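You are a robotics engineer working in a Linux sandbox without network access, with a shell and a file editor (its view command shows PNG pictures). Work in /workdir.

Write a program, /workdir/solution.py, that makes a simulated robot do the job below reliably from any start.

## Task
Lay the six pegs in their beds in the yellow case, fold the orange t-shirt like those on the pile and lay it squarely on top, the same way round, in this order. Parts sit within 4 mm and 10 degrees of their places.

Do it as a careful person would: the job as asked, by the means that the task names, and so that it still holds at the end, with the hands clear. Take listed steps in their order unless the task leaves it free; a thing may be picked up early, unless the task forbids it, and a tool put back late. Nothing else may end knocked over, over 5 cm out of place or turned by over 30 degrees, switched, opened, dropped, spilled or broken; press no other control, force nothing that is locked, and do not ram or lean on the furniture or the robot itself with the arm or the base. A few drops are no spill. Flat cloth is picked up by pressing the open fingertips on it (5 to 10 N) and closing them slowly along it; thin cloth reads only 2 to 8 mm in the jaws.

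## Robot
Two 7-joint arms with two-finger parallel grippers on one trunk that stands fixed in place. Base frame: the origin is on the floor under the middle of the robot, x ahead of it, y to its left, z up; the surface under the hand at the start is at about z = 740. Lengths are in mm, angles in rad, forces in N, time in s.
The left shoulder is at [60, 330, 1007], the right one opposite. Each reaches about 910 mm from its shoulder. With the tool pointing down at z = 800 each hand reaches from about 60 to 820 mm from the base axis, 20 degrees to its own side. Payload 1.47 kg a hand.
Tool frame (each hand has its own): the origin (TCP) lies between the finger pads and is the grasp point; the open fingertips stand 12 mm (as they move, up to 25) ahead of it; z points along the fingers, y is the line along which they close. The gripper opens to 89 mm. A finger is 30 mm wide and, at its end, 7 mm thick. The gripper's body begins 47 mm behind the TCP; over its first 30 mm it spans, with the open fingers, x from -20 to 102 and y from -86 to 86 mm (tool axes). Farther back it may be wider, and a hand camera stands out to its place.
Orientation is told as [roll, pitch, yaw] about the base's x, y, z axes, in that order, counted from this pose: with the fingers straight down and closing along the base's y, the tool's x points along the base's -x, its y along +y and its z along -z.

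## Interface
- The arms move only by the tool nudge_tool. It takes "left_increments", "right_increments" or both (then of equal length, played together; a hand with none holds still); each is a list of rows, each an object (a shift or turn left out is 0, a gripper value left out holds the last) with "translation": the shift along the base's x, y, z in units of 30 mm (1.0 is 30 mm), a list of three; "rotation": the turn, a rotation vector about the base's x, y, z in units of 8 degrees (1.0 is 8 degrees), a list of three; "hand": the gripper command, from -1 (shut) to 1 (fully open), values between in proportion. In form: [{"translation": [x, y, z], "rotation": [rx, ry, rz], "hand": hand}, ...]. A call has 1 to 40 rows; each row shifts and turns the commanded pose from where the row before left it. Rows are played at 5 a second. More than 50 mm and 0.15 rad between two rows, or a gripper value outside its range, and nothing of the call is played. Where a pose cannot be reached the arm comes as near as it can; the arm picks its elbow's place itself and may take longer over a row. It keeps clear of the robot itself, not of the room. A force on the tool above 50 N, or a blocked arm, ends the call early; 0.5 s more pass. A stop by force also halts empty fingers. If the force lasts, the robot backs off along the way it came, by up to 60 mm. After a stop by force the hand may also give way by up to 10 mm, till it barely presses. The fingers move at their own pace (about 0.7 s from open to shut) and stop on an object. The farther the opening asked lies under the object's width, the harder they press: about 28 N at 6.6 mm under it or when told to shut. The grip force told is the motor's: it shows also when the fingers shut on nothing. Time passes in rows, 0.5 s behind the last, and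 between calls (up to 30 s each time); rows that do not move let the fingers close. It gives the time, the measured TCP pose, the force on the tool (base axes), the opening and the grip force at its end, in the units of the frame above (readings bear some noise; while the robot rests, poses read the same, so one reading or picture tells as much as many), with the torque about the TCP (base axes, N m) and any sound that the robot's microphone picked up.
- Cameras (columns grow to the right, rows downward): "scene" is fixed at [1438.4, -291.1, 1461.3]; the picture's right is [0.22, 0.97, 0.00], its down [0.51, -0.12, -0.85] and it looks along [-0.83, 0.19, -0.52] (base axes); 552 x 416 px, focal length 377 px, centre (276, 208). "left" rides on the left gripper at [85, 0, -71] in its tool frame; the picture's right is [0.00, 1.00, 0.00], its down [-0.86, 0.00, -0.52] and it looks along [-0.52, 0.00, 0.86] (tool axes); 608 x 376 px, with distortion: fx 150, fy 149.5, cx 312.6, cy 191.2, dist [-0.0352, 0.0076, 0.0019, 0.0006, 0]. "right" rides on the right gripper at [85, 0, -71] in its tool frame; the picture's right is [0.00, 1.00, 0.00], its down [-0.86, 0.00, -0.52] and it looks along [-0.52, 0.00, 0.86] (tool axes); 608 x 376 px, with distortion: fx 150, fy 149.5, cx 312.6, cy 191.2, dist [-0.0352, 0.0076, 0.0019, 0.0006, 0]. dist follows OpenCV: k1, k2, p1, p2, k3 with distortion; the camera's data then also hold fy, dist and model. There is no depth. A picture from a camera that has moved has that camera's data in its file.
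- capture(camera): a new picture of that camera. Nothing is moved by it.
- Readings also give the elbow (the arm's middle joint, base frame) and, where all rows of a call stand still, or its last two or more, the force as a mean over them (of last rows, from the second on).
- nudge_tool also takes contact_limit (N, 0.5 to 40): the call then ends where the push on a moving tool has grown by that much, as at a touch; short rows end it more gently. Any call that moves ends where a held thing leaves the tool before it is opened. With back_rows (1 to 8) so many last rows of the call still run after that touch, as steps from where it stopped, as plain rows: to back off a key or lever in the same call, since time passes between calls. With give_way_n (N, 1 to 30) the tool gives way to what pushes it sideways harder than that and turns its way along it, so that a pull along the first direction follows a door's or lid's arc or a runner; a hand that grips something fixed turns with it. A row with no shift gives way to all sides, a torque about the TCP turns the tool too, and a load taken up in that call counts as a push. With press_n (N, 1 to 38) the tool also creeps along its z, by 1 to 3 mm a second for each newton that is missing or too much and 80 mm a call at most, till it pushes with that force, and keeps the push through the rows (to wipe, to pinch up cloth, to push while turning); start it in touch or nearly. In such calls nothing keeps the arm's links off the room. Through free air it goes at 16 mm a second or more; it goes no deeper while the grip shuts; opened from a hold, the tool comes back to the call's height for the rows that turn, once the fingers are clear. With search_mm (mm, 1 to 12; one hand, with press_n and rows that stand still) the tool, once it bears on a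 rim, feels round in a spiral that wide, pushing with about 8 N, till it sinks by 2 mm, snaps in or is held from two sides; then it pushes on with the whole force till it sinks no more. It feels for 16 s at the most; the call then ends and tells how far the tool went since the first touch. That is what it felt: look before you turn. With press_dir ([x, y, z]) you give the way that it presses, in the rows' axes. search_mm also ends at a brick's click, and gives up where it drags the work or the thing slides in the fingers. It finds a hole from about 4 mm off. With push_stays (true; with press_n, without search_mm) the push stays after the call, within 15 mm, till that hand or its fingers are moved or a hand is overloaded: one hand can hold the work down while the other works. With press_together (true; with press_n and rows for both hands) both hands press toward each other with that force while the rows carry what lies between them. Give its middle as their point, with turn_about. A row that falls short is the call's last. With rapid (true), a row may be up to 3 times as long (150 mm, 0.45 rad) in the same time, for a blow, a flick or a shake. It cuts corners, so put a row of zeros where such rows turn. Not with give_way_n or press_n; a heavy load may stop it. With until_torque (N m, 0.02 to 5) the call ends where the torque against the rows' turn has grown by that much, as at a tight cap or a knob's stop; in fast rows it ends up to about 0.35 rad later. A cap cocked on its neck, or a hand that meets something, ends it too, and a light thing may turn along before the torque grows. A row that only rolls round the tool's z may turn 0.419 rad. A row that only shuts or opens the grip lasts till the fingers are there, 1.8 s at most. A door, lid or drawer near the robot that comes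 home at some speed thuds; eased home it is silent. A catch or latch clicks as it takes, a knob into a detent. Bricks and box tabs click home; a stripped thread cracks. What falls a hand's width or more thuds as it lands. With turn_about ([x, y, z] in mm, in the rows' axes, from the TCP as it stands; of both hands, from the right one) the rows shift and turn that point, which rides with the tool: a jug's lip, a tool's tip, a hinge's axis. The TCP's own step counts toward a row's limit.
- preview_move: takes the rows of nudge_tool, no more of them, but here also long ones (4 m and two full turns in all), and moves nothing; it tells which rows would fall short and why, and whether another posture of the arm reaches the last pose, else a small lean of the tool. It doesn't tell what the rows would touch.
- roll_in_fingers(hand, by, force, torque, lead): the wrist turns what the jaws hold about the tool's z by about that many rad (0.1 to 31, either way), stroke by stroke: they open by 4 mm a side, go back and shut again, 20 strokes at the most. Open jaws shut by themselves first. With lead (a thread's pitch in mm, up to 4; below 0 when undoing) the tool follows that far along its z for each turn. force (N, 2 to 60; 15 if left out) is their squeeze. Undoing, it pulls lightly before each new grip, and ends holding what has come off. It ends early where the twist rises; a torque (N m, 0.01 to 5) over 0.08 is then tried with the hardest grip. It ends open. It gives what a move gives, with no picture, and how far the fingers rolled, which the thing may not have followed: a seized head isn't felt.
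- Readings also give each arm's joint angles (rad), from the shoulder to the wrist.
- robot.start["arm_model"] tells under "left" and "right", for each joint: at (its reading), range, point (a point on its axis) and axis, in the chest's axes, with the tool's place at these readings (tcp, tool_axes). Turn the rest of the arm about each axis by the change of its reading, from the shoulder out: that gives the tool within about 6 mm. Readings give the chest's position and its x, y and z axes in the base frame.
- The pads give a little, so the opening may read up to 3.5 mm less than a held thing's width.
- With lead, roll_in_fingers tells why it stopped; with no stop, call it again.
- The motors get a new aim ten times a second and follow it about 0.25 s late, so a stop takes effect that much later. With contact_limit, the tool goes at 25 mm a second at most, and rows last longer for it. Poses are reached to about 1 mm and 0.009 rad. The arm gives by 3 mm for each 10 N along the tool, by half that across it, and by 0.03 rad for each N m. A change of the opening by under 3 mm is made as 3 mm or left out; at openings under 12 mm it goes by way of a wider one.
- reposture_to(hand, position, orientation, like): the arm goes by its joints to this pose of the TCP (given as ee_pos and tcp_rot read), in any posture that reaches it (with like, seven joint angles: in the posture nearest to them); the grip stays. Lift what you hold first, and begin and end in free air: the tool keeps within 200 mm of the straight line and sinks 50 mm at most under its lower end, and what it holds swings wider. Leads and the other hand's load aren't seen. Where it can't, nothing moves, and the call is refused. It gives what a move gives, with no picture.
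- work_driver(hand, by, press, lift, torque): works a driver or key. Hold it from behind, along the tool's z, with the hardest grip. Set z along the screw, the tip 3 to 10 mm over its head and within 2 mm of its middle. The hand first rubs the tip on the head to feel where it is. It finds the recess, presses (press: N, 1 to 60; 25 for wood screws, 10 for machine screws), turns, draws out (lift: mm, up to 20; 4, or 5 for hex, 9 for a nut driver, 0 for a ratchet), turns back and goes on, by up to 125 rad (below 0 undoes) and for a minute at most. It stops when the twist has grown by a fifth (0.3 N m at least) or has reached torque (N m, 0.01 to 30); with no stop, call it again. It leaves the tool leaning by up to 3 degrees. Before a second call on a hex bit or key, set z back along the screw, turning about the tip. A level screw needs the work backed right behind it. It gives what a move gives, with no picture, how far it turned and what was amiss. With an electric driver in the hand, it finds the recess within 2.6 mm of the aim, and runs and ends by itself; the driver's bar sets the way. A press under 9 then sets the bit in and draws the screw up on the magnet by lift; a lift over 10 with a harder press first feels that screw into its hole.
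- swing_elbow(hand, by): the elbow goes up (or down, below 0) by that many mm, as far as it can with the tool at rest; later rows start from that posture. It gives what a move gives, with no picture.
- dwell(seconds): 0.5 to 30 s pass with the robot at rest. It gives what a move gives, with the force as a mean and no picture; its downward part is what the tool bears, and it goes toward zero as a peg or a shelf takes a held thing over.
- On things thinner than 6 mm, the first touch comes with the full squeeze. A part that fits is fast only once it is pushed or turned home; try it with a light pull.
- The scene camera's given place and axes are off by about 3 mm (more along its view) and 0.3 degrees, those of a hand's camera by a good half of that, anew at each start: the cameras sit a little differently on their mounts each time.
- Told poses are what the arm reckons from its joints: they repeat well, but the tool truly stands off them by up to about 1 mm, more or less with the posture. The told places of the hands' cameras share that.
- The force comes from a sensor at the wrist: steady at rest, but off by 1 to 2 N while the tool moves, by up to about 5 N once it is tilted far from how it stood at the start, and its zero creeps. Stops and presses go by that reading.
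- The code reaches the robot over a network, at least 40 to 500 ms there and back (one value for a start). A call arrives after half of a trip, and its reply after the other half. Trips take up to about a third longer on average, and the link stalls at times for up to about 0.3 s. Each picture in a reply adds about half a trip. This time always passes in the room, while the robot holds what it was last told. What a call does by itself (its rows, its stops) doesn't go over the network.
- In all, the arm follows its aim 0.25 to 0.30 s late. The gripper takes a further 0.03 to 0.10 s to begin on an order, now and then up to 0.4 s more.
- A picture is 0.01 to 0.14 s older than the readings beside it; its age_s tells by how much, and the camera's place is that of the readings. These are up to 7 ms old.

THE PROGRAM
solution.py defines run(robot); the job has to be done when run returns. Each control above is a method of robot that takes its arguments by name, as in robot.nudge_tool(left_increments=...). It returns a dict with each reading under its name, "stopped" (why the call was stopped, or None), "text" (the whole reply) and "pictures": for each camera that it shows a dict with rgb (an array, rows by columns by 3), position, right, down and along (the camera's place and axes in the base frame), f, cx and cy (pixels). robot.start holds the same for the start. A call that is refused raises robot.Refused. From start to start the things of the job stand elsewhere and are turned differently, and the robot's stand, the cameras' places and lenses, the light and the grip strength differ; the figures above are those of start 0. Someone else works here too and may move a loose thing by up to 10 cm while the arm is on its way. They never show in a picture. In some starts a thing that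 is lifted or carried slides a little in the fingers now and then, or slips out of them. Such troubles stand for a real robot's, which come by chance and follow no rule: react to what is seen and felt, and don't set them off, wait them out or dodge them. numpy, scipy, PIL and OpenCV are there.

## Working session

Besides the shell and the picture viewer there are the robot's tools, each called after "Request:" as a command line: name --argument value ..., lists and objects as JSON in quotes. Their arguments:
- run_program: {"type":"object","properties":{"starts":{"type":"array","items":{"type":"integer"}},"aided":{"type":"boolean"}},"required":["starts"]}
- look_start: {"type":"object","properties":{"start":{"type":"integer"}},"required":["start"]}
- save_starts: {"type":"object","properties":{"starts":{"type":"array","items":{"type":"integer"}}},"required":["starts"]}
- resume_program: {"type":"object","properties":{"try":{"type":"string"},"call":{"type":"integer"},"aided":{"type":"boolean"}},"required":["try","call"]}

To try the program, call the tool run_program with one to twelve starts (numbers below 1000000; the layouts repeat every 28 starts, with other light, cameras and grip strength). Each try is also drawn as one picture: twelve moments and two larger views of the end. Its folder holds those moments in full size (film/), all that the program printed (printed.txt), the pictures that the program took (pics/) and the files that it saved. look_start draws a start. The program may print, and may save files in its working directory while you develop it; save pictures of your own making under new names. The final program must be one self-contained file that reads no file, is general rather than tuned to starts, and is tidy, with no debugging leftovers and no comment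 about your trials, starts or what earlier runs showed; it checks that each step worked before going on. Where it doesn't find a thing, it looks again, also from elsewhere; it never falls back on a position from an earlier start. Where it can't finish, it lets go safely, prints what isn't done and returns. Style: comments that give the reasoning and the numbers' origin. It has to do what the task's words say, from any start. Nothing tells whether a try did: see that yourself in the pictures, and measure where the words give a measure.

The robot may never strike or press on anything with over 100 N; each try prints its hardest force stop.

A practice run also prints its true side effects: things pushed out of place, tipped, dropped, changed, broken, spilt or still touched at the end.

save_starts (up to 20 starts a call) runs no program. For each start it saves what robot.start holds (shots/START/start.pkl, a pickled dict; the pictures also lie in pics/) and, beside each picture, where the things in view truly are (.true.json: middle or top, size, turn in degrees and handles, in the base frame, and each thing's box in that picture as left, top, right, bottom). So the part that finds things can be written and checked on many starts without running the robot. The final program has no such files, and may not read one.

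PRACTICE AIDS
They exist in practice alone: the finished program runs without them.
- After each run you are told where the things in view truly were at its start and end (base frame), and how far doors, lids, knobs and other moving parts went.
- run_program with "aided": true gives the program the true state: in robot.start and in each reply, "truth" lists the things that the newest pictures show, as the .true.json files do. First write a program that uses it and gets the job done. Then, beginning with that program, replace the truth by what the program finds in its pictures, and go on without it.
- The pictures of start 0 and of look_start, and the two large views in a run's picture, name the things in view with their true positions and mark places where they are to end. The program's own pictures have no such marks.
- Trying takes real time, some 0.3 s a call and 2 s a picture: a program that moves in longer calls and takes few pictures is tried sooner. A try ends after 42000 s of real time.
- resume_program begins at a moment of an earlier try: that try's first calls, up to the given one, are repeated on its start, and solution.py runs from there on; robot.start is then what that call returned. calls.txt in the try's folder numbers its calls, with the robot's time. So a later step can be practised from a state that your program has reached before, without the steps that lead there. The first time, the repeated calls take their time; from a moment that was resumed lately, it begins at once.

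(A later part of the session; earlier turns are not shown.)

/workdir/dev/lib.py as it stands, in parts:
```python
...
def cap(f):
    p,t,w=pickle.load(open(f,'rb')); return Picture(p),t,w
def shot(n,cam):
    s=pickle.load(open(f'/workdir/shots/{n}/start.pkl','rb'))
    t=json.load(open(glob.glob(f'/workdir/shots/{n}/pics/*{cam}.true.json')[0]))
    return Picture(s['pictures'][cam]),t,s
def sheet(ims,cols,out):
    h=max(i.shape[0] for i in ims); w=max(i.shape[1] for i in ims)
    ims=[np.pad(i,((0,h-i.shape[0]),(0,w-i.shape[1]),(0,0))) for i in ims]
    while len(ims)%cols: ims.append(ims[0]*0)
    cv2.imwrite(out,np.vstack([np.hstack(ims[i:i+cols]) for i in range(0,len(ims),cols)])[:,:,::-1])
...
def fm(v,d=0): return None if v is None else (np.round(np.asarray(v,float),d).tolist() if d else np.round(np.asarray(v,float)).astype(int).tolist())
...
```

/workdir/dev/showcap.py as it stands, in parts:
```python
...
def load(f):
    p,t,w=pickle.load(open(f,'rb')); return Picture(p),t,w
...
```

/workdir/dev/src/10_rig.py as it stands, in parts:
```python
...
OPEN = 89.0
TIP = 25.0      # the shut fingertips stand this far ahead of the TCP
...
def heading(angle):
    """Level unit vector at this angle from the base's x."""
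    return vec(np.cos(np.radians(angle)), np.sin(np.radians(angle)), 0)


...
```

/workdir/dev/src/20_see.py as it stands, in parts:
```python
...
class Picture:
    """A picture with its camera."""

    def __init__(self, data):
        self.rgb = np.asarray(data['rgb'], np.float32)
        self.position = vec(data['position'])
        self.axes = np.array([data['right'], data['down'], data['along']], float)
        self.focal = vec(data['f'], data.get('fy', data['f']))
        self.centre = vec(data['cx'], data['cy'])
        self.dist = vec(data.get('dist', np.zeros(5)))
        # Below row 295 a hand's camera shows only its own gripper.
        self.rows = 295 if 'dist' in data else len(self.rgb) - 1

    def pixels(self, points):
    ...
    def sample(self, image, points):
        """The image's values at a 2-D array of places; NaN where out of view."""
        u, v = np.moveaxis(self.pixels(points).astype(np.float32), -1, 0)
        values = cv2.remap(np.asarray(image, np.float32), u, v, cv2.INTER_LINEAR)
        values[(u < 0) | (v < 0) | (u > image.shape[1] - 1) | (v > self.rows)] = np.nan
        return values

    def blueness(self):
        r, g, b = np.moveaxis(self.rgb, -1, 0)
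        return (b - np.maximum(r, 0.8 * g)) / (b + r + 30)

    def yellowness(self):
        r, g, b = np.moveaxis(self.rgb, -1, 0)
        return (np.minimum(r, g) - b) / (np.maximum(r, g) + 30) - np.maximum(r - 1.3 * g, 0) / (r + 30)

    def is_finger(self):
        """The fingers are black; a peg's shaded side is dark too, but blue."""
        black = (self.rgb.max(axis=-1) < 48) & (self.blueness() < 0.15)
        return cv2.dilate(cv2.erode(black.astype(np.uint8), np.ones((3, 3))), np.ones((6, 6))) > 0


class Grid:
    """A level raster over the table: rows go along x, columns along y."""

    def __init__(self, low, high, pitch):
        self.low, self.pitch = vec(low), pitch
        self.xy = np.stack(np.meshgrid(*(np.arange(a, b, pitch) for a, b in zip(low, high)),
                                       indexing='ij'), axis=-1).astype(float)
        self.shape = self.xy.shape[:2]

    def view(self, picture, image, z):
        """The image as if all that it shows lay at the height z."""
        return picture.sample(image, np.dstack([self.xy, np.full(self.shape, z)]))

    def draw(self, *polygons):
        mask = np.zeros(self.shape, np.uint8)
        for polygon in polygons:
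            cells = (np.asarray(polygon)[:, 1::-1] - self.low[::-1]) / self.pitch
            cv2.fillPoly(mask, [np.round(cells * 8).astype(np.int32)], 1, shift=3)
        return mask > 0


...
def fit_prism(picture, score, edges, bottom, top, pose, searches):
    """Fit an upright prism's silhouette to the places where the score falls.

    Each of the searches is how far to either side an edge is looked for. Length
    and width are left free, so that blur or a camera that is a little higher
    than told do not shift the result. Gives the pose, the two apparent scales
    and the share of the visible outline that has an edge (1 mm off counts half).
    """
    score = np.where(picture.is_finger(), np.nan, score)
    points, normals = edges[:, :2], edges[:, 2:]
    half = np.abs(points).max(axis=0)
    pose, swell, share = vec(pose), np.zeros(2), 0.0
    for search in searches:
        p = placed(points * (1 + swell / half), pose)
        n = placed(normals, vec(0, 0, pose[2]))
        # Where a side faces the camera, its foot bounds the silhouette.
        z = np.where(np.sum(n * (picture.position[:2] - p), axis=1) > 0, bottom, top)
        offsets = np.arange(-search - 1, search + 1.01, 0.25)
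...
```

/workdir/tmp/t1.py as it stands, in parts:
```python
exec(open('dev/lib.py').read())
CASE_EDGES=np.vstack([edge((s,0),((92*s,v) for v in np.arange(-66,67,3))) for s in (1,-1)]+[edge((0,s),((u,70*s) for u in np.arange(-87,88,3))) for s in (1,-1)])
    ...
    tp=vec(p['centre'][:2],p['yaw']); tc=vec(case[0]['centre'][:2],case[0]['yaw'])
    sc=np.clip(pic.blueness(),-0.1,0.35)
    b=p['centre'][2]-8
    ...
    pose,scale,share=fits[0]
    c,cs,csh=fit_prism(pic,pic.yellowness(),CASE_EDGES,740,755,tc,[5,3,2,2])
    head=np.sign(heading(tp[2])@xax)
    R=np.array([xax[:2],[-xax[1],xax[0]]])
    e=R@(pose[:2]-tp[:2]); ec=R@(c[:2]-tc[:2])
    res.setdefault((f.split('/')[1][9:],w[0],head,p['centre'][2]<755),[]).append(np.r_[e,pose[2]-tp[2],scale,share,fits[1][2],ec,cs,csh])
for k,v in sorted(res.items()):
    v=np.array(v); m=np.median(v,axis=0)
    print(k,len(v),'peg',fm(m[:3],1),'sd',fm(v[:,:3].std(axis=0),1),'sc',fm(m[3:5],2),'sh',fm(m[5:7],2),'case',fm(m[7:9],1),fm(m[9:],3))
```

```bash
cd /workdir; grep -h ">>>" runs/017_start*/log.txt | sort | uniq -c; grep -h "stopped" runs/017_start*/log.txt | grep -v "changed by as much" | cut -c1-200 | head; python3 - <<'EOF'
s=open('dev/src/20_see.py').read()
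i=s.index('    def is_finger'); j=s.index('class Grid')
s=s[:i].rstrip()+'\n\n\n'+s[j:]
s=s.replace('''    def __init__(self, data):
        self.rgb = np.asarray(data['rgb'], np.float32)
''','''    def __init__(self, data, opening=None):
        self.rgb = np.asarray(data['rgb'], np.float32)
''')
s=s.replace('''        # Below row 295 a hand's camera shows only its own gripper.
        self.rows = 295 if 'dist' in data else len(self.rgb) - 1
''','''        self.hidden = np.zeros(self.rgb.shape[:2], np.uint8)
        if opening is not None:
            self.hide_gripper(opening)

    def hide_gripper(self, opening):
        """Mark what a hand's camera shows of its own gripper, with 2.5 mm to spare."""
        self.hidden[292:] = 1
        axes = np.array([[0, -0.86, -0.52], [1, 0, 0], [0, -0.52, 0.86]]) @ self.axes
        lead = np.interp(opening, (35, 50, 70, OPEN), (TIP, 23, 18.5, 12.5))
        # Depth behind the tips, half width and outer face of a finger and of its linkage.
        for parts in (((-2.5, 14, 10), (35, 17.5, 17)), ((30, 17.5, 17), (60, 17.5, 46))):
            for side in (-1, 1):
                corners = [(x - 85, side * (opening / 2 + y), lead - back + 71)
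                           for back, half, outer in parts for x in (-half, half) for y in (-2.5, outer)]
                hull = cv2.convexHull(self.pixels(self.position + corners @ axes).astype(np.int32))
                cv2.fillConvexPoly(self.hidden, hull, 1)
''')
s=s.replace('''        values = cv2.remap(np.asarray(image, np.float32), u, v, cv2.INTER_LINEAR)
        values[(u < 0) | (v < 0) | (u > image.shape[1] - 1) | (v > self.rows)] = np.nan
''','''        values = cv2.remap(np.asarray(image, np.float32), u, v, cv2.INTER_LINEAR, borderMode=cv2.BORDER_REPLICATE)
        values[cv2.remap(self.hidden, u, v, cv2.INTER_NEAREST, borderValue=1) > 0] = np.nan
''')
s=s.replace("NaN where out of view","NaN where they are not seen")
s=s.replace("    score = np.where(picture.is_finger(), np.nan, score)\n","")
open('dev/src/20_see.py','w').write(s)
s=open('dev/lib.py').read()
s=s.replace("p,t,w=pickle.load(open(f,'rb')); return Picture(p),t,w","p,t,w=pickle.load(open(f,'rb')); return Picture(p,p.get('opening',{'pick_peg':33,'seat_peg':18.4,'is_seated':30}.get(w[0],89)) if 'dist' in p else None),t,w")
s=s.replace("return Picture(s['pictures'][cam]),t,s","return Picture(s['pictures'][cam],None if cam=='scene' else 89),t,s")
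open('dev/lib.py','w').write(s)
EOF
python3 - <<'EOF'
exec(open('dev/lib.py').read())
ims=[]
for f in ('0/cap_003','0/cap_005','0/cap_012','12/cap_005','12/cap_012','4/cap_003','4/cap_005','4/cap_014','19/cap_003'):
    try: pic,t,w=cap('runs/017_start'+f+'.pkl')
    except Exception as e: continue
    im=cv2.resize(pic.rgb.astype(np.uint8),None,fx=2,fy=2)
    c,_=cv2.findContours(cv2.resize(pic.hidden,None,fx=2,fy=2,interpolation=cv2.INTER_NEAREST),cv2.RETR_LIST,cv2.CHAIN_APPROX_NONE)
    cv2.drawContours(im,c,-1,(255,0,0),1)
    ims.append(im[330:640,350:900])
sheet(ims,3,'tmp/m1.png')
EOF
```

```text
      8 >>> Not done: not all the pegs lie in their beds
      6 >>> Trying again: the case could not be kept in view
     62 >>> Trying again: the fingers came down on something beside the peg
      8 >>> Trying again: the peg has been moved
      3 >>> Trying again: the peg is not in the fingers
#142 seat_peg t=252.1 r=58 L=[460.3, 154.9, 783.9] w17.9 g25 [1, 0, 1] stopped in row 2 (left hand): it sank and bears again, or is held from two sides; the commanded pose is now th !!stopped in row 2
#289 seat_peg t=523.6 r=82 L=[509.0, 210.9, 780.2] w17.9 g24 [0, 0, 1] stopped in row 2 (left hand): it sank and bears again, or is held from two sides; the commanded pose is now th !!stopped in row 2
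#253 pick_peg t=461.4 r=5 L=[581.0, 156.9, 809.8] w8.0 g0 [0, 0, 0] stopped in row 2 (left hand): the held thing left the tool; the commanded pose is now the measured one
#27 pick_peg t=57.2 r=4 L=[721.8, 226.9, 809.7] w7.6 g0 [0, 0, 0] stopped in row 2 (left hand): the held thing left the tool; the commanded pose is now the measured one
#50 pick_peg t=106.6 r=3 L=[484.0, 360.2, 818.9] w33.2 g0 [0, 0, 0] stopped in row 2 (left hand): the force on the tool passed its limit at 101 N (the readings are from after the
#83 seat_peg t=171.6 r=59 L=[502.9, 313.6, 783.2] w18.1 g21 [0, 0, 0] stopped in row 2 (left hand): it sank and bears again, or is held from two sides; the commanded pose is now th !!stopped in row 2 
#127 pick_peg t=265.3 r=3 L=[501.7, 369.0, 819.4] w32.8 g0 [0, 1, -1] stopped in row 2 (left hand): the force on the tool passed its limit at 68 N (the readings are from after the 
#175 pick_peg t=336.1 r=4 L=[509.9, 303.4, 793.1] w33.2 g0 [0, 0, 0] stopped in row 2 (left hand): the force on the tool passed its limit at 50 N (the readings are from after the 
#181 pick_peg t=270.6 r=3 L=[434.1, 360.3, 816.3] w32.8 g0 [-1, -2, 2] stopped in row 2 (left hand): the force on the tool passed its limit at 90 N (the readings are from after the 
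#189 pick_peg t=282.5 r=3 L=[432.5, 362.2, 816.1] w33.6 g0 [-1, -1, 4] stopped in row 2 (left hand): the force on the tool passed its limit at 137 N (the readings are from after the
```

View /workdir/tmp/m1.png

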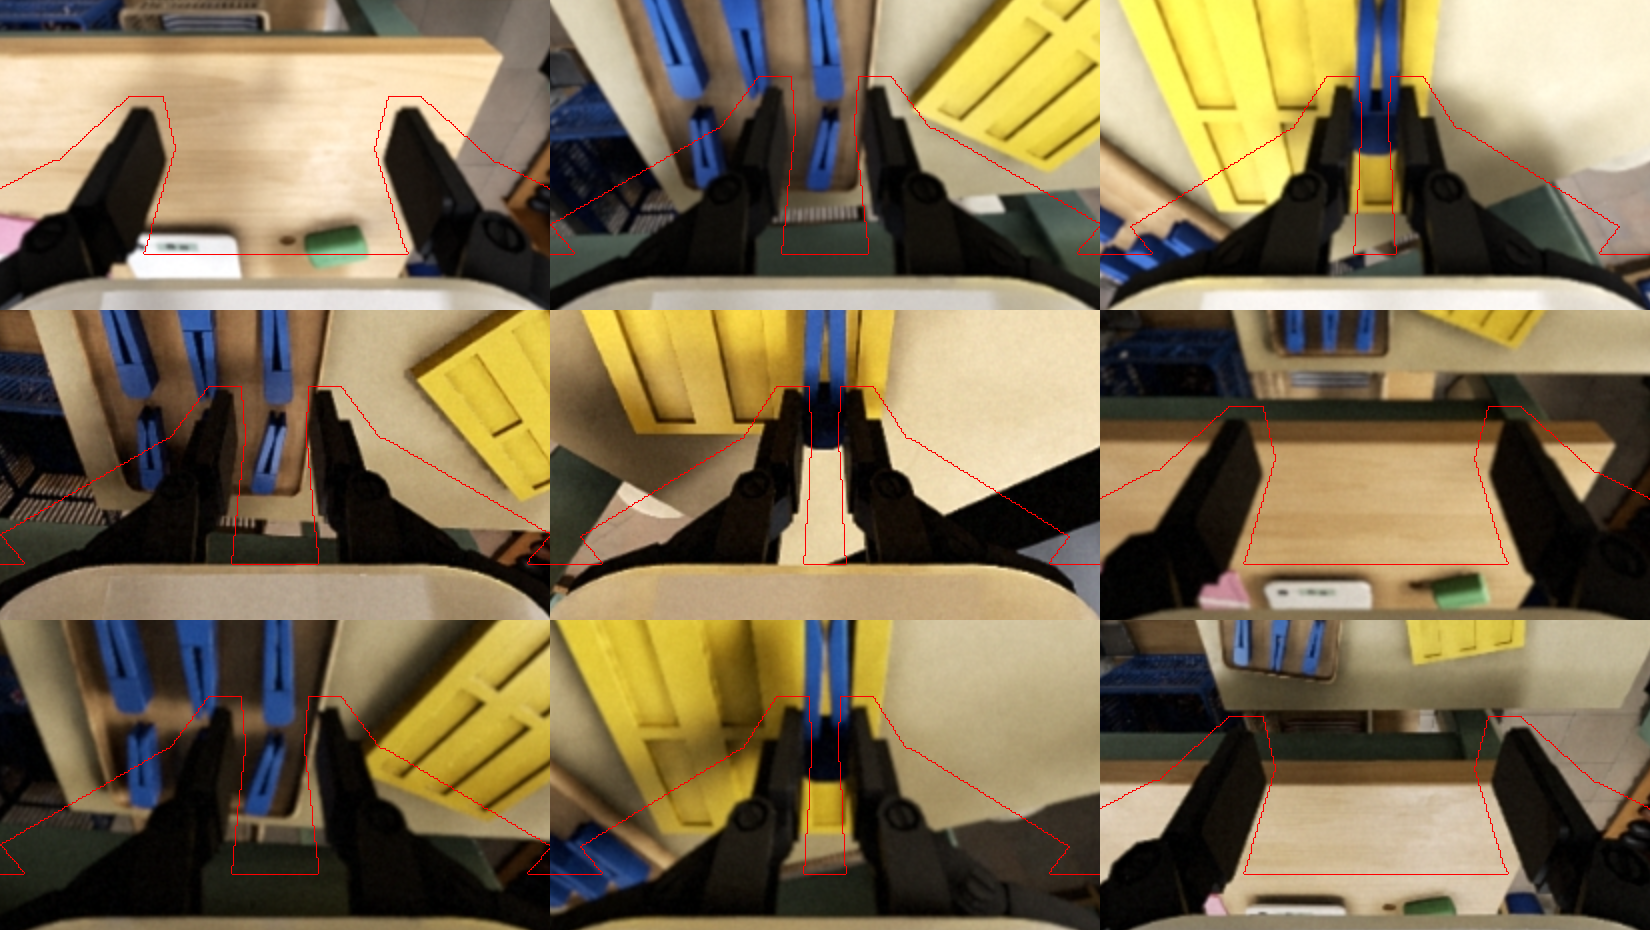

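```bash
cd /workdir; sed -i 's/(60, 17.5, 46)/(60, 17.5, 36)/' dev/src/20_see.py; python3 - <<'EOF'
s=open('tmp/t1.py').read()
s=s.replace("    sc=np.clip","""    c,cs,csh=fit_prism(pic,pic.yellowness(),CASE_EDGES,740,755,tc,[5,3,2,2])
    st=f.split('/')[1]
    if w[0]!='pick_peg' : LIFT.setdefault(st,[]).append((pic.position[2]-755)*(1/cs[1]-1))
    if st not in LIFT: continue
    pic.position[2]+=np.median(LIFT[st])
    sc=np.clip""").replace("res={}","res={};LIFT={}")
s=s.replace("np.r_[e,pose","np.r_[e-ec*(w[0]!='pick_peg'),pose").replace("head=np.sign(heading(tp[2])@xax)","head=int(np.sign(heading(tp[2])@xax))")
s=s.replace("    v=np.array(v); m","    if k[1]=='pick_peg' and not k[3]: continue\n    v=np.array(v); m")
s+="\nprint({k:(round(np.median(v),1),round(np.std(v),1)) for k,v in LIFT.items()})"
open('tmp/t1.py','w').write(s)
EOF
python3 tmp/t1.py
```

```text
('0', 'is_seated', -1, False) 15 peg [1.0, -0.5, -0.2] sd [0.8, 0.5, 0.6] sc [0.95, 0.96] sh [0.93, 0.6] case [-2.4, 1.3] [1.007, 1.002, 0.954]
('0', 'is_seated', 1, False) 1 peg [-1.3, 0.1, -0.0] sd [0.0, 0.0, 0.0] sc [0.97, 0.94] sh [0.91, 0.69] case [-1.2, 0.8] [1.002, 1.0, 0.922]
('0', 'pick_peg', -1, True) 1 peg [-2.5, 0.5, 0.0] sd [0.0, 0.0, 0.0] sc [0.98, 0.98] sh [0.93, 0.65] case [-3.0, 1.2] [1.0, 0.984, 0.896]
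('0', 'pick_peg', 1, True) 1 peg [-2.6, 0.6, 0.3] sd [0.0, 0.0, 0.0] sc [0.96, 0.96] sh [0.95, 0.61] case [-1.9, 0.1] [1.0, 0.975, 0.818]
('0', 'seat_peg', -1, False) 32 peg [1.9, -0.6, 0.1] sd [1.5, 0.5, 0.3] sc [0.95, 0.92] sh [0.97, 0.7] case [-2.2, 1.1] [1.004, 1.0, 0.974]
('0', 'seat_peg', 1, False) 1 peg [-0.5, 1.2, 2.6] sd [0.0, 0.0, 0.0] sc [0.97, 1.0] sh [0.84, 0.69] case [-0.8, 0.6] [0.998, 0.996, 0.957]
('10', 'is_seated', -1, False) 7 peg [-0.9, 0.1, 0.1] sd [0.7, 0.2, 0.5] sc [0.92, 0.98] sh [0.93, 0.57] case [1.2, 0.1] [1.0, 1.0, 0.875]
('10', 'is_seated', 1, False) 1 peg [-3.0, -1.5, -0.5] sd [0.0, 0.0, 0.0] sc [1.0, 0.86] sh [0.78, 0.68] case [0.0, 1.6] [0.984, 1.004, 0.786]
('10', 'pick_peg', -1, True) 1 peg [0.5, -0.2, -0.6] sd [0.0, 0.0, 0.0] sc [0.95, 0.94] sh [0.92, 0.59] case [-0.6, 0.3] [1.0, 0.999, 0.816]
('10', 'pick_peg', 1, True) 2 peg [0.7, 0.5, -0.9] sd [0.7, 0.1, 0.1] sc [0.96, 0.95] sh [0.95, 0.6] case [0.1, -2.2] [0.998, 0.984, 0.628]
('10', 'seat_peg', -1, False) 24 peg [-2.0, -0.1, -0.3] sd [3.7, 0.4, 0.5] sc [1.0, 0.93] sh [0.84, 0.65] case [1.2, 0.0] [1.0, 1.0, 0.871]
('10', 'seat_peg', 1, False) 1 peg [3.2, 1.1, 1.5] sd [0.0, 0.0, 0.0] sc [1.0, 1.0] sh [0.0, 0.0] case [-2.3, 1.3] [1.0, 1.0, 0.787]
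('12', 'is_seated', -1, False) 9 peg [-1.0, 0.3, 0.4] sd [2.0, 0.4, 0.6] sc [0.93, 0.94] sh [0.9, 0.63] case [-1.4, 1.8] [1.0, 1.001, 0.901]
('12', 'is_seated', 1, False) 1 peg [3.5, -0.0, 0.1] sd [0.0, 0.0, 0.0] sc [1.0, 0.9] sh [0.75, 0.57] case [-4.1, 2.0] [0.983, 1.005, 0.804]
('12', 'pick_peg', -1, True) 1 peg [-4.5, 2.4, -0.5] sd [0.0, 0.0, 0.0] sc [0.96, 0.94] sh [0.93, 0.64] case [-1.7, -0.7] [0.971, 1.0, 0.91]
('12', 'pick_peg', 1, True) 1 peg [-4.0, 2.2, -0.8] sd [0.0, 0.0, 0.0] sc [0.96, 0.91] sh [0.92, 0.55] case [1.3, -1.9] [0.991, 1.0, 0.868]
('12', 'seat_peg', -1, False) 22 peg [3.3, -0.1, 0.2] sd [3.3, 0.8, 0.6] sc [1.0, 0.89] sh [0.83, 0.63] case [-1.2, 1.7] [1.0, 1.0, 0.895]
('12', 'seat_peg', 1, False) 1 peg [-1.8, -2.0, -2.3] sd [0.0, 0.0, 0.0] sc [1.0, 1.0] sh [0.55, 0.44] case [-1.5, 2.5] [0.992, 1.005, 0.75]
('17', 'is_seated', -1, False) 2 peg [3.1, 0.0, -0.0] sd [0.5, 0.2, 1.1] sc [1.0, 0.96] sh [0.78, 0.62] case [-0.9, 1.7] [1.0, 1.002, 0.897]
('17', 'is_seated', 1, False) 3 peg [-4.2, 0.5, -0.1] sd [1.6, 0.1, 0.4] sc [1.0, 0.87] sh [0.79, 0.57] case [-1.2, 2.0] [0.991, 1.0, 0.86]
('17', 'pick_peg', -1, True) 2 peg [-1.7, 2.3, -0.2] sd [0.1, 0.1, 0.1] sc [0.95, 0.97] sh [0.9, 0.65] case [-1.4, 2.5] [0.985, 1.0, 0.833]
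('17', 'pick_peg', 1, True) 1 peg [-1.9, 2.5, -1.1] sd [0.0, 0.0, 0.0] sc [0.96, 0.92] sh [0.93, 0.59] case [-2.0, 2.8] [0.986, 0.995, 0.856]
('17', 'seat_peg', -1, False) 2 peg [0.5, 0.1, 1.0] sd [3.0, 0.5, 0.0] sc [0.96, 0.93] sh [0.82, 0.72] case [-0.9, 1.9] [1.0, 1.003, 0.9]
('17', 'seat_peg', 1, False) 5 peg [-1.2, 0.8, 0.4] sd [2.6, 2.7, 5.6] sc [1.0, 1.0] sh [0.53, 0.34] case [-1.3, 2.0] [0.992, 0.999, 0.882]
('19', 'is_seated', -1, False) 3 peg [0.5, -0.2, 0.2] sd [2.5, 0.3, 0.2] sc [1.0, 0.96] sh [0.89, 0.55] case [-1.9, -0.4] [1.0, 1.001, 0.905]
('19', 'pick_peg', -1, True) 1 peg [-3.3, -0.9, 0.5] sd [0.0, 0.0, 0.0] sc [0.98, 0.99] sh [0.97, 0.62] case [-1.3, -2.0] [1.0, 1.0, 0.849]
('19', 'seat_peg', -1, False) 3 peg [-3.3, 0.0, 0.8] sd [1.9, 0.2, 0.2] sc [1.0, 0.95] sh [0.79, 0.62] case [-2.1, -0.2] [1.0, 1.0, 0.909]
('2', 'is_seated', -1, False) 8 peg [0.0, -0.4, 0.7] sd [0.8, 0.5, 0.5] sc [0.95, 0.99] sh [0.92, 0.57] case [1.5, 0.0] [0.99, 1.002, 0.936]
('2', 'is_seated', 1, False) 1 peg [-1.1, -0.9, 0.0] sd [0.0, 0.0, 0.0] sc [0.98, 0.99] sh [0.84, 0.61] case [1.5, -0.3] [0.99, 1.001, 0.903]
('2', 'pick_peg', -1, True) 1 peg [0.2, -1.1, -0.8] sd [0.0, 0.0, 0.0] sc [0.96, 0.97] sh [0.9, 0.65] case [0.5, -0.9] [1.0, 0.983, 0.693]
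('2', 'pick_peg', 1, True) 1 peg [0.3, -0.2, 0.4] sd [0.0, 0.0, 0.0] sc [0.95, 0.96] sh [0.9, 0.57] case [1.6, -1.2] [0.999, 0.981, 0.677]
('2', 'seat_peg', -1, False) 10 peg [0.8, -1.1, 0.5] sd [1.4, 0.6, 0.3] sc [0.95, 0.91] sh [0.97, 0.7] case [1.3, 0.0] [0.991, 1.0, 0.936]
('2', 'seat_peg', 1, False) 1 peg [-3.5, -2.4, -1.2] sd [0.0, 0.0, 0.0] sc [1.0, 1.0] sh [0.0, 0.0] case [1.7, -0.1] [0.986, 0.999, 0.909]
('4', 'is_seated', -1, False) 2 peg [-1.6, -0.1, -0.4] sd [0.5, 0.5, 0.2] sc [0.95, 1.02] sh [0.87, 0.59] case [2.1, 1.8] [0.987, 1.001, 0.954]
('4', 'pick_peg', -1, True) 1 peg [0.7, 0.9, -0.4] sd [0.0, 0.0, 0.0] sc [0.97, 1.04] sh [0.92, 0.63] case [-0.4, -0.1] [1.0, 0.934, 0.802]
('4', 'seat_peg', -1, False) 11 peg [-0.5, -1.5, -0.1] sd [2.6, 0.7, 0.6] sc [0.99, 0.9] sh [0.82, 0.71] case [1.4, 1.7] [0.992, 1.0, 0.924]
('8', 'is_seated', -1, False) 6 peg [0.6, -0.5, 0.5] sd [1.7, 0.2, 0.3] sc [0.95, 0.98] sh [0.9, 0.57] case [1.0, 0.7] [0.988, 1.001, 0.969]
('8', 'is_seated', 1, False) 1 peg [-2.5, -0.9, -0.8] sd [0.0, 0.0, 0.0] sc [0.98, 0.99] sh [0.81, 0.63] case [1.5, 1.0] [0.988, 1.0, 0.938]
('8', 'pick_peg', 1, True) 1 peg [-0.1, 0.7, -0.4] sd [0.0, 0.0, 0.0] sc [0.96, 0.96] sh [0.94, 0.61] case [0.3, -3.0] [0.996, 0.948, 0.887]
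('8', 'seat_peg', -1, False) 11 peg [0.5, -0.8, -0.1] sd [2.2, 0.4, 0.4] sc [0.96, 0.92] sh [0.86, 0.71] case [0.5, 0.6] [0.989, 1.0, 0.963]
('8', 'seat_peg', 1, False) 1 peg [-2.1, -0.9, -1.1] sd [0.0, 0.0, 0.0] sc [0.98, 1.0] sh [0.89, 0.0] case [1.8, 1.0] [0.986, 0.998, 0.949]
{'017_start0': (np.float64(1.1), np.float64(0.2)), '017_start10': (np.float64(0.6), np.float64(0.4)), '017_start12': (np.float64(4.3), np.float64(0.8)), '017_start17': (np.float64(3.2), np.float64(1.3)), '017_start19': (np.float64(-2.5), np.float64(0.1)), '017_start2': (np.float64(-1.8), np.float64(0.2)), '017_start4': (np.float64(-4.1), np.float64(1.2)), '017_start8': (np.float64(-0.7), np.float64(0.2))}
```

```bash
cd /workdir; python3 - <<'EOF'
s=open('tmp/t1.py').read()
s=s.replace("sc=np.clip(pic.blueness(),-0.1,0.35)","sc=(pic.rgb[...,2]-pic.rgb[...,0])/200")
s=s.replace("pic.yellowness()","(pic.rgb[...,0]-pic.rgb[...,2])/200")
s=s.replace("'case',fm(m[7:9],1),fm(m[9:],3))","'case',fm(m[7:9],1),fm(m[9:],3)) if len(v)>2 or k[1]=='pick_peg' else 0")
open('tmp/t1.py','w').write(s)
EOF
python3 tmp/t1.py
```

```text
('0', 'is_seated', -1, False) 15 peg [0.3, -0.4, 0.2] sd [0.8, 0.5, 0.6] sc [0.97, 0.98] sh [0.97, 0.7] case [-1.7, 1.2] [0.996, 1.0, 0.986]
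('0', 'pick_peg', -1, True) 1 peg [-2.1, 0.5, 0.1] sd [0.0, 0.0, 0.0] sc [0.97, 0.95] sh [0.95, 0.68] case [-1.3, 0.4] [1.0, 0.982, 0.924]
('0', 'pick_peg', 1, True) 1 peg [-6.4, 0.2, 0.4] sd [0.0, 0.0, 0.0] sc [1.0, 0.92] sh [0.88, 0.61] case [-1.7, -0.5] [0.997, 0.968, 0.823]
('0', 'seat_peg', -1, False) 32 peg [0.7, -0.5, 0.1] sd [0.8, 0.4, 0.3] sc [0.96, 0.97] sh [0.97, 0.82] case [-1.7, 1.0] [0.996, 1.0, 0.991]
('10', 'is_seated', -1, False) 7 peg [-0.1, 0.2, 0.1] sd [0.8, 0.2, 0.6] sc [0.97, 1.02] sh [0.92, 0.68] case [1.6, 0.0] [1.0, 1.001, 0.963]
('10', 'pick_peg', -1, True) 1 peg [-0.3, -0.2, -0.7] sd [0.0, 0.0, 0.0] sc [0.95, 0.98] sh [0.94, 0.66] case [-2.4, -0.4] [1.0, 0.999, 0.891]
('10', 'pick_peg', 1, True) 2 peg [0.2, 0.4, -0.8] sd [1.2, 0.2, 0.1] sc [0.97, 0.96] sh [0.94, 0.63] case [-0.3, -1.9] [1.002, 0.996, 0.726]
('10', 'seat_peg', -1, False) 24 peg [-0.3, 0.1, -0.3] sd [1.8, 0.4, 0.5] sc [1.0, 0.97] sh [0.89, 0.74] case [1.3, -0.1] [1.0, 1.0, 0.921]
('12', 'is_seated', -1, False) 9 peg [-0.9, 0.4, 0.1] sd [1.3, 0.5, 0.9] sc [0.96, 0.99] sh [0.89, 0.7] case [-1.8, 1.6] [1.0, 1.0, 0.985]
('12', 'pick_peg', -1, True) 1 peg [-3.2, 2.2, -0.5] sd [0.0, 0.0, 0.0] sc [0.99, 0.95] sh [0.97, 0.67] case [-2.1, 0.6] [0.987, 1.0, 0.837]
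('12', 'pick_peg', 1, True) 1 peg [-3.6, 2.1, -0.4] sd [0.0, 0.0, 0.0] sc [0.99, 0.94] sh [0.95, 0.65] case [0.4, -0.5] [0.989, 1.0, 0.592]
('12', 'seat_peg', -1, False) 22 peg [-0.7, 0.1, 0.0] sd [1.2, 0.7, 0.6] sc [1.0, 0.95] sh [0.88, 0.69] case [-1.8, 1.6] [1.0, 1.0, 0.955]
('17', 'is_seated', 1, False) 3 peg [-0.2, 0.7, -0.0] sd [0.4, 0.2, 0.2] sc [0.99, 0.97] sh [0.93, 0.67] case [-1.6, 1.8] [0.996, 0.999, 0.924]
('17', 'pick_peg', -1, True) 2 peg [-2.5, 2.1, -0.4] sd [0.3, 0.1, 0.0] sc [0.95, 0.98] sh [0.94, 0.66] case [-2.9, 1.4] [0.983, 1.0, 0.84]
('17', 'pick_peg', 1, True) 1 peg [-5.1, 2.3, -0.4] sd [0.0, 0.0, 0.0] sc [0.99, 0.93] sh [0.86, 0.6] case [-2.3, 0.7] [0.987, 0.998, 0.928]
('17', 'seat_peg', 1, False) 5 peg [0.8, 0.8, -0.6] sd [1.1, 0.6, 2.6] sc [1.0, 1.0] sh [0.0, 0.67] case [-1.9, 2.1] [0.998, 1.0, 0.944]
('19', 'is_seated', -1, False) 3 peg [0.5, -0.2, 0.0] sd [1.2, 0.2, 0.3] sc [0.97, 1.0] sh [0.94, 0.63] case [-1.4, -0.4] [1.0, 1.0, 0.941]
('19', 'pick_peg', -1, True) 1 peg [-4.5, -0.9, 0.5] sd [0.0, 0.0, 0.0] sc [0.96, 0.97] sh [0.92, 0.64] case [-0.7, -2.8] [1.0, 1.0, 0.924]
('19', 'seat_peg', -1, False) 3 peg [0.0, -0.1, 0.7] sd [0.6, 0.2, 0.3] sc [1.0, 0.98] sh [0.88, 0.81] case [-1.1, -0.0] [1.0, 1.0, 0.949]
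('2', 'is_seated', -1, False) 8 peg [0.6, -0.1, 0.3] sd [0.7, 0.5, 0.7] sc [0.99, 0.98] sh [0.94, 0.69] case [0.7, -0.6] [0.995, 1.0, 0.98]
('2', 'pick_peg', -1, True) 1 peg [0.5, -1.4, -0.5] sd [0.0, 0.0, 0.0] sc [0.99, 0.91] sh [0.95, 0.66] case [0.9, -2.1] [1.0, 0.993, 0.957]
('2', 'pick_peg', 1, True) 1 peg [-1.6, -0.7, 0.3] sd [0.0, 0.0, 0.0] sc [0.94, 0.95] sh [0.89, 0.58] case [1.1, -2.7] [1.004, 0.987, 0.827]
('2', 'seat_peg', -1, False) 10 peg [0.7, -0.6, 0.8] sd [0.8, 0.6, 0.4] sc [0.99, 0.96] sh [0.98, 0.85] case [0.4, -0.6] [0.999, 1.0, 0.99]
('4', 'pick_peg', -1, True) 1 peg [0.9, 0.5, 0.0] sd [0.0, 0.0, 0.0] sc [0.99, 0.98] sh [0.97, 0.69] case [0.9, 0.6] [1.0, 0.975, 0.888]
('4', 'seat_peg', -1, False) 11 peg [0.0, -0.9, -0.2] sd [1.8, 1.5, 0.9] sc [0.99, 0.96] sh [0.97, 0.89] case [0.4, 1.2] [0.997, 1.0, 0.975]
('8', 'is_seated', -1, False) 6 peg [0.3, -0.2, 0.3] sd [0.5, 0.3, 0.3] sc [0.97, 0.99] sh [0.95, 0.64] case [0.1, 0.3] [0.992, 1.0, 0.969]
('8', 'pick_peg', 1, True) 1 peg [-0.5, 0.5, -0.7] sd [0.0, 0.0, 0.0] sc [0.98, 0.95] sh [0.97, 0.67] case [-0.2, -1.2] [1.004, 0.997, 0.902]
('8', 'seat_peg', -1, False) 11 peg [0.8, -0.6, -0.1] sd [0.4, 0.4, 0.4] sc [0.97, 0.97] sh [0.98, 0.81] case [-0.2, 0.3] [0.992, 1.0, 0.984]
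{'017_start0': (np.float64(1.3), np.float64(0.2)), '017_start10': (np.float64(0.9), np.float64(0.3)), '017_start12': (np.float64(4.9), np.float64(0.8)), '017_start17': (np.float64(4.1), np.float64(1.6)), '017_start19': (np.float64(-2.1), np.float64(0.1)), '017_start2': (np.float64(-0.6), np.float64(0.1)), '017_start4': (np.float64(-2.9), np.float64(0.8)), '017_start8': (np.float64(0.5), np.float64(0.1))}
```

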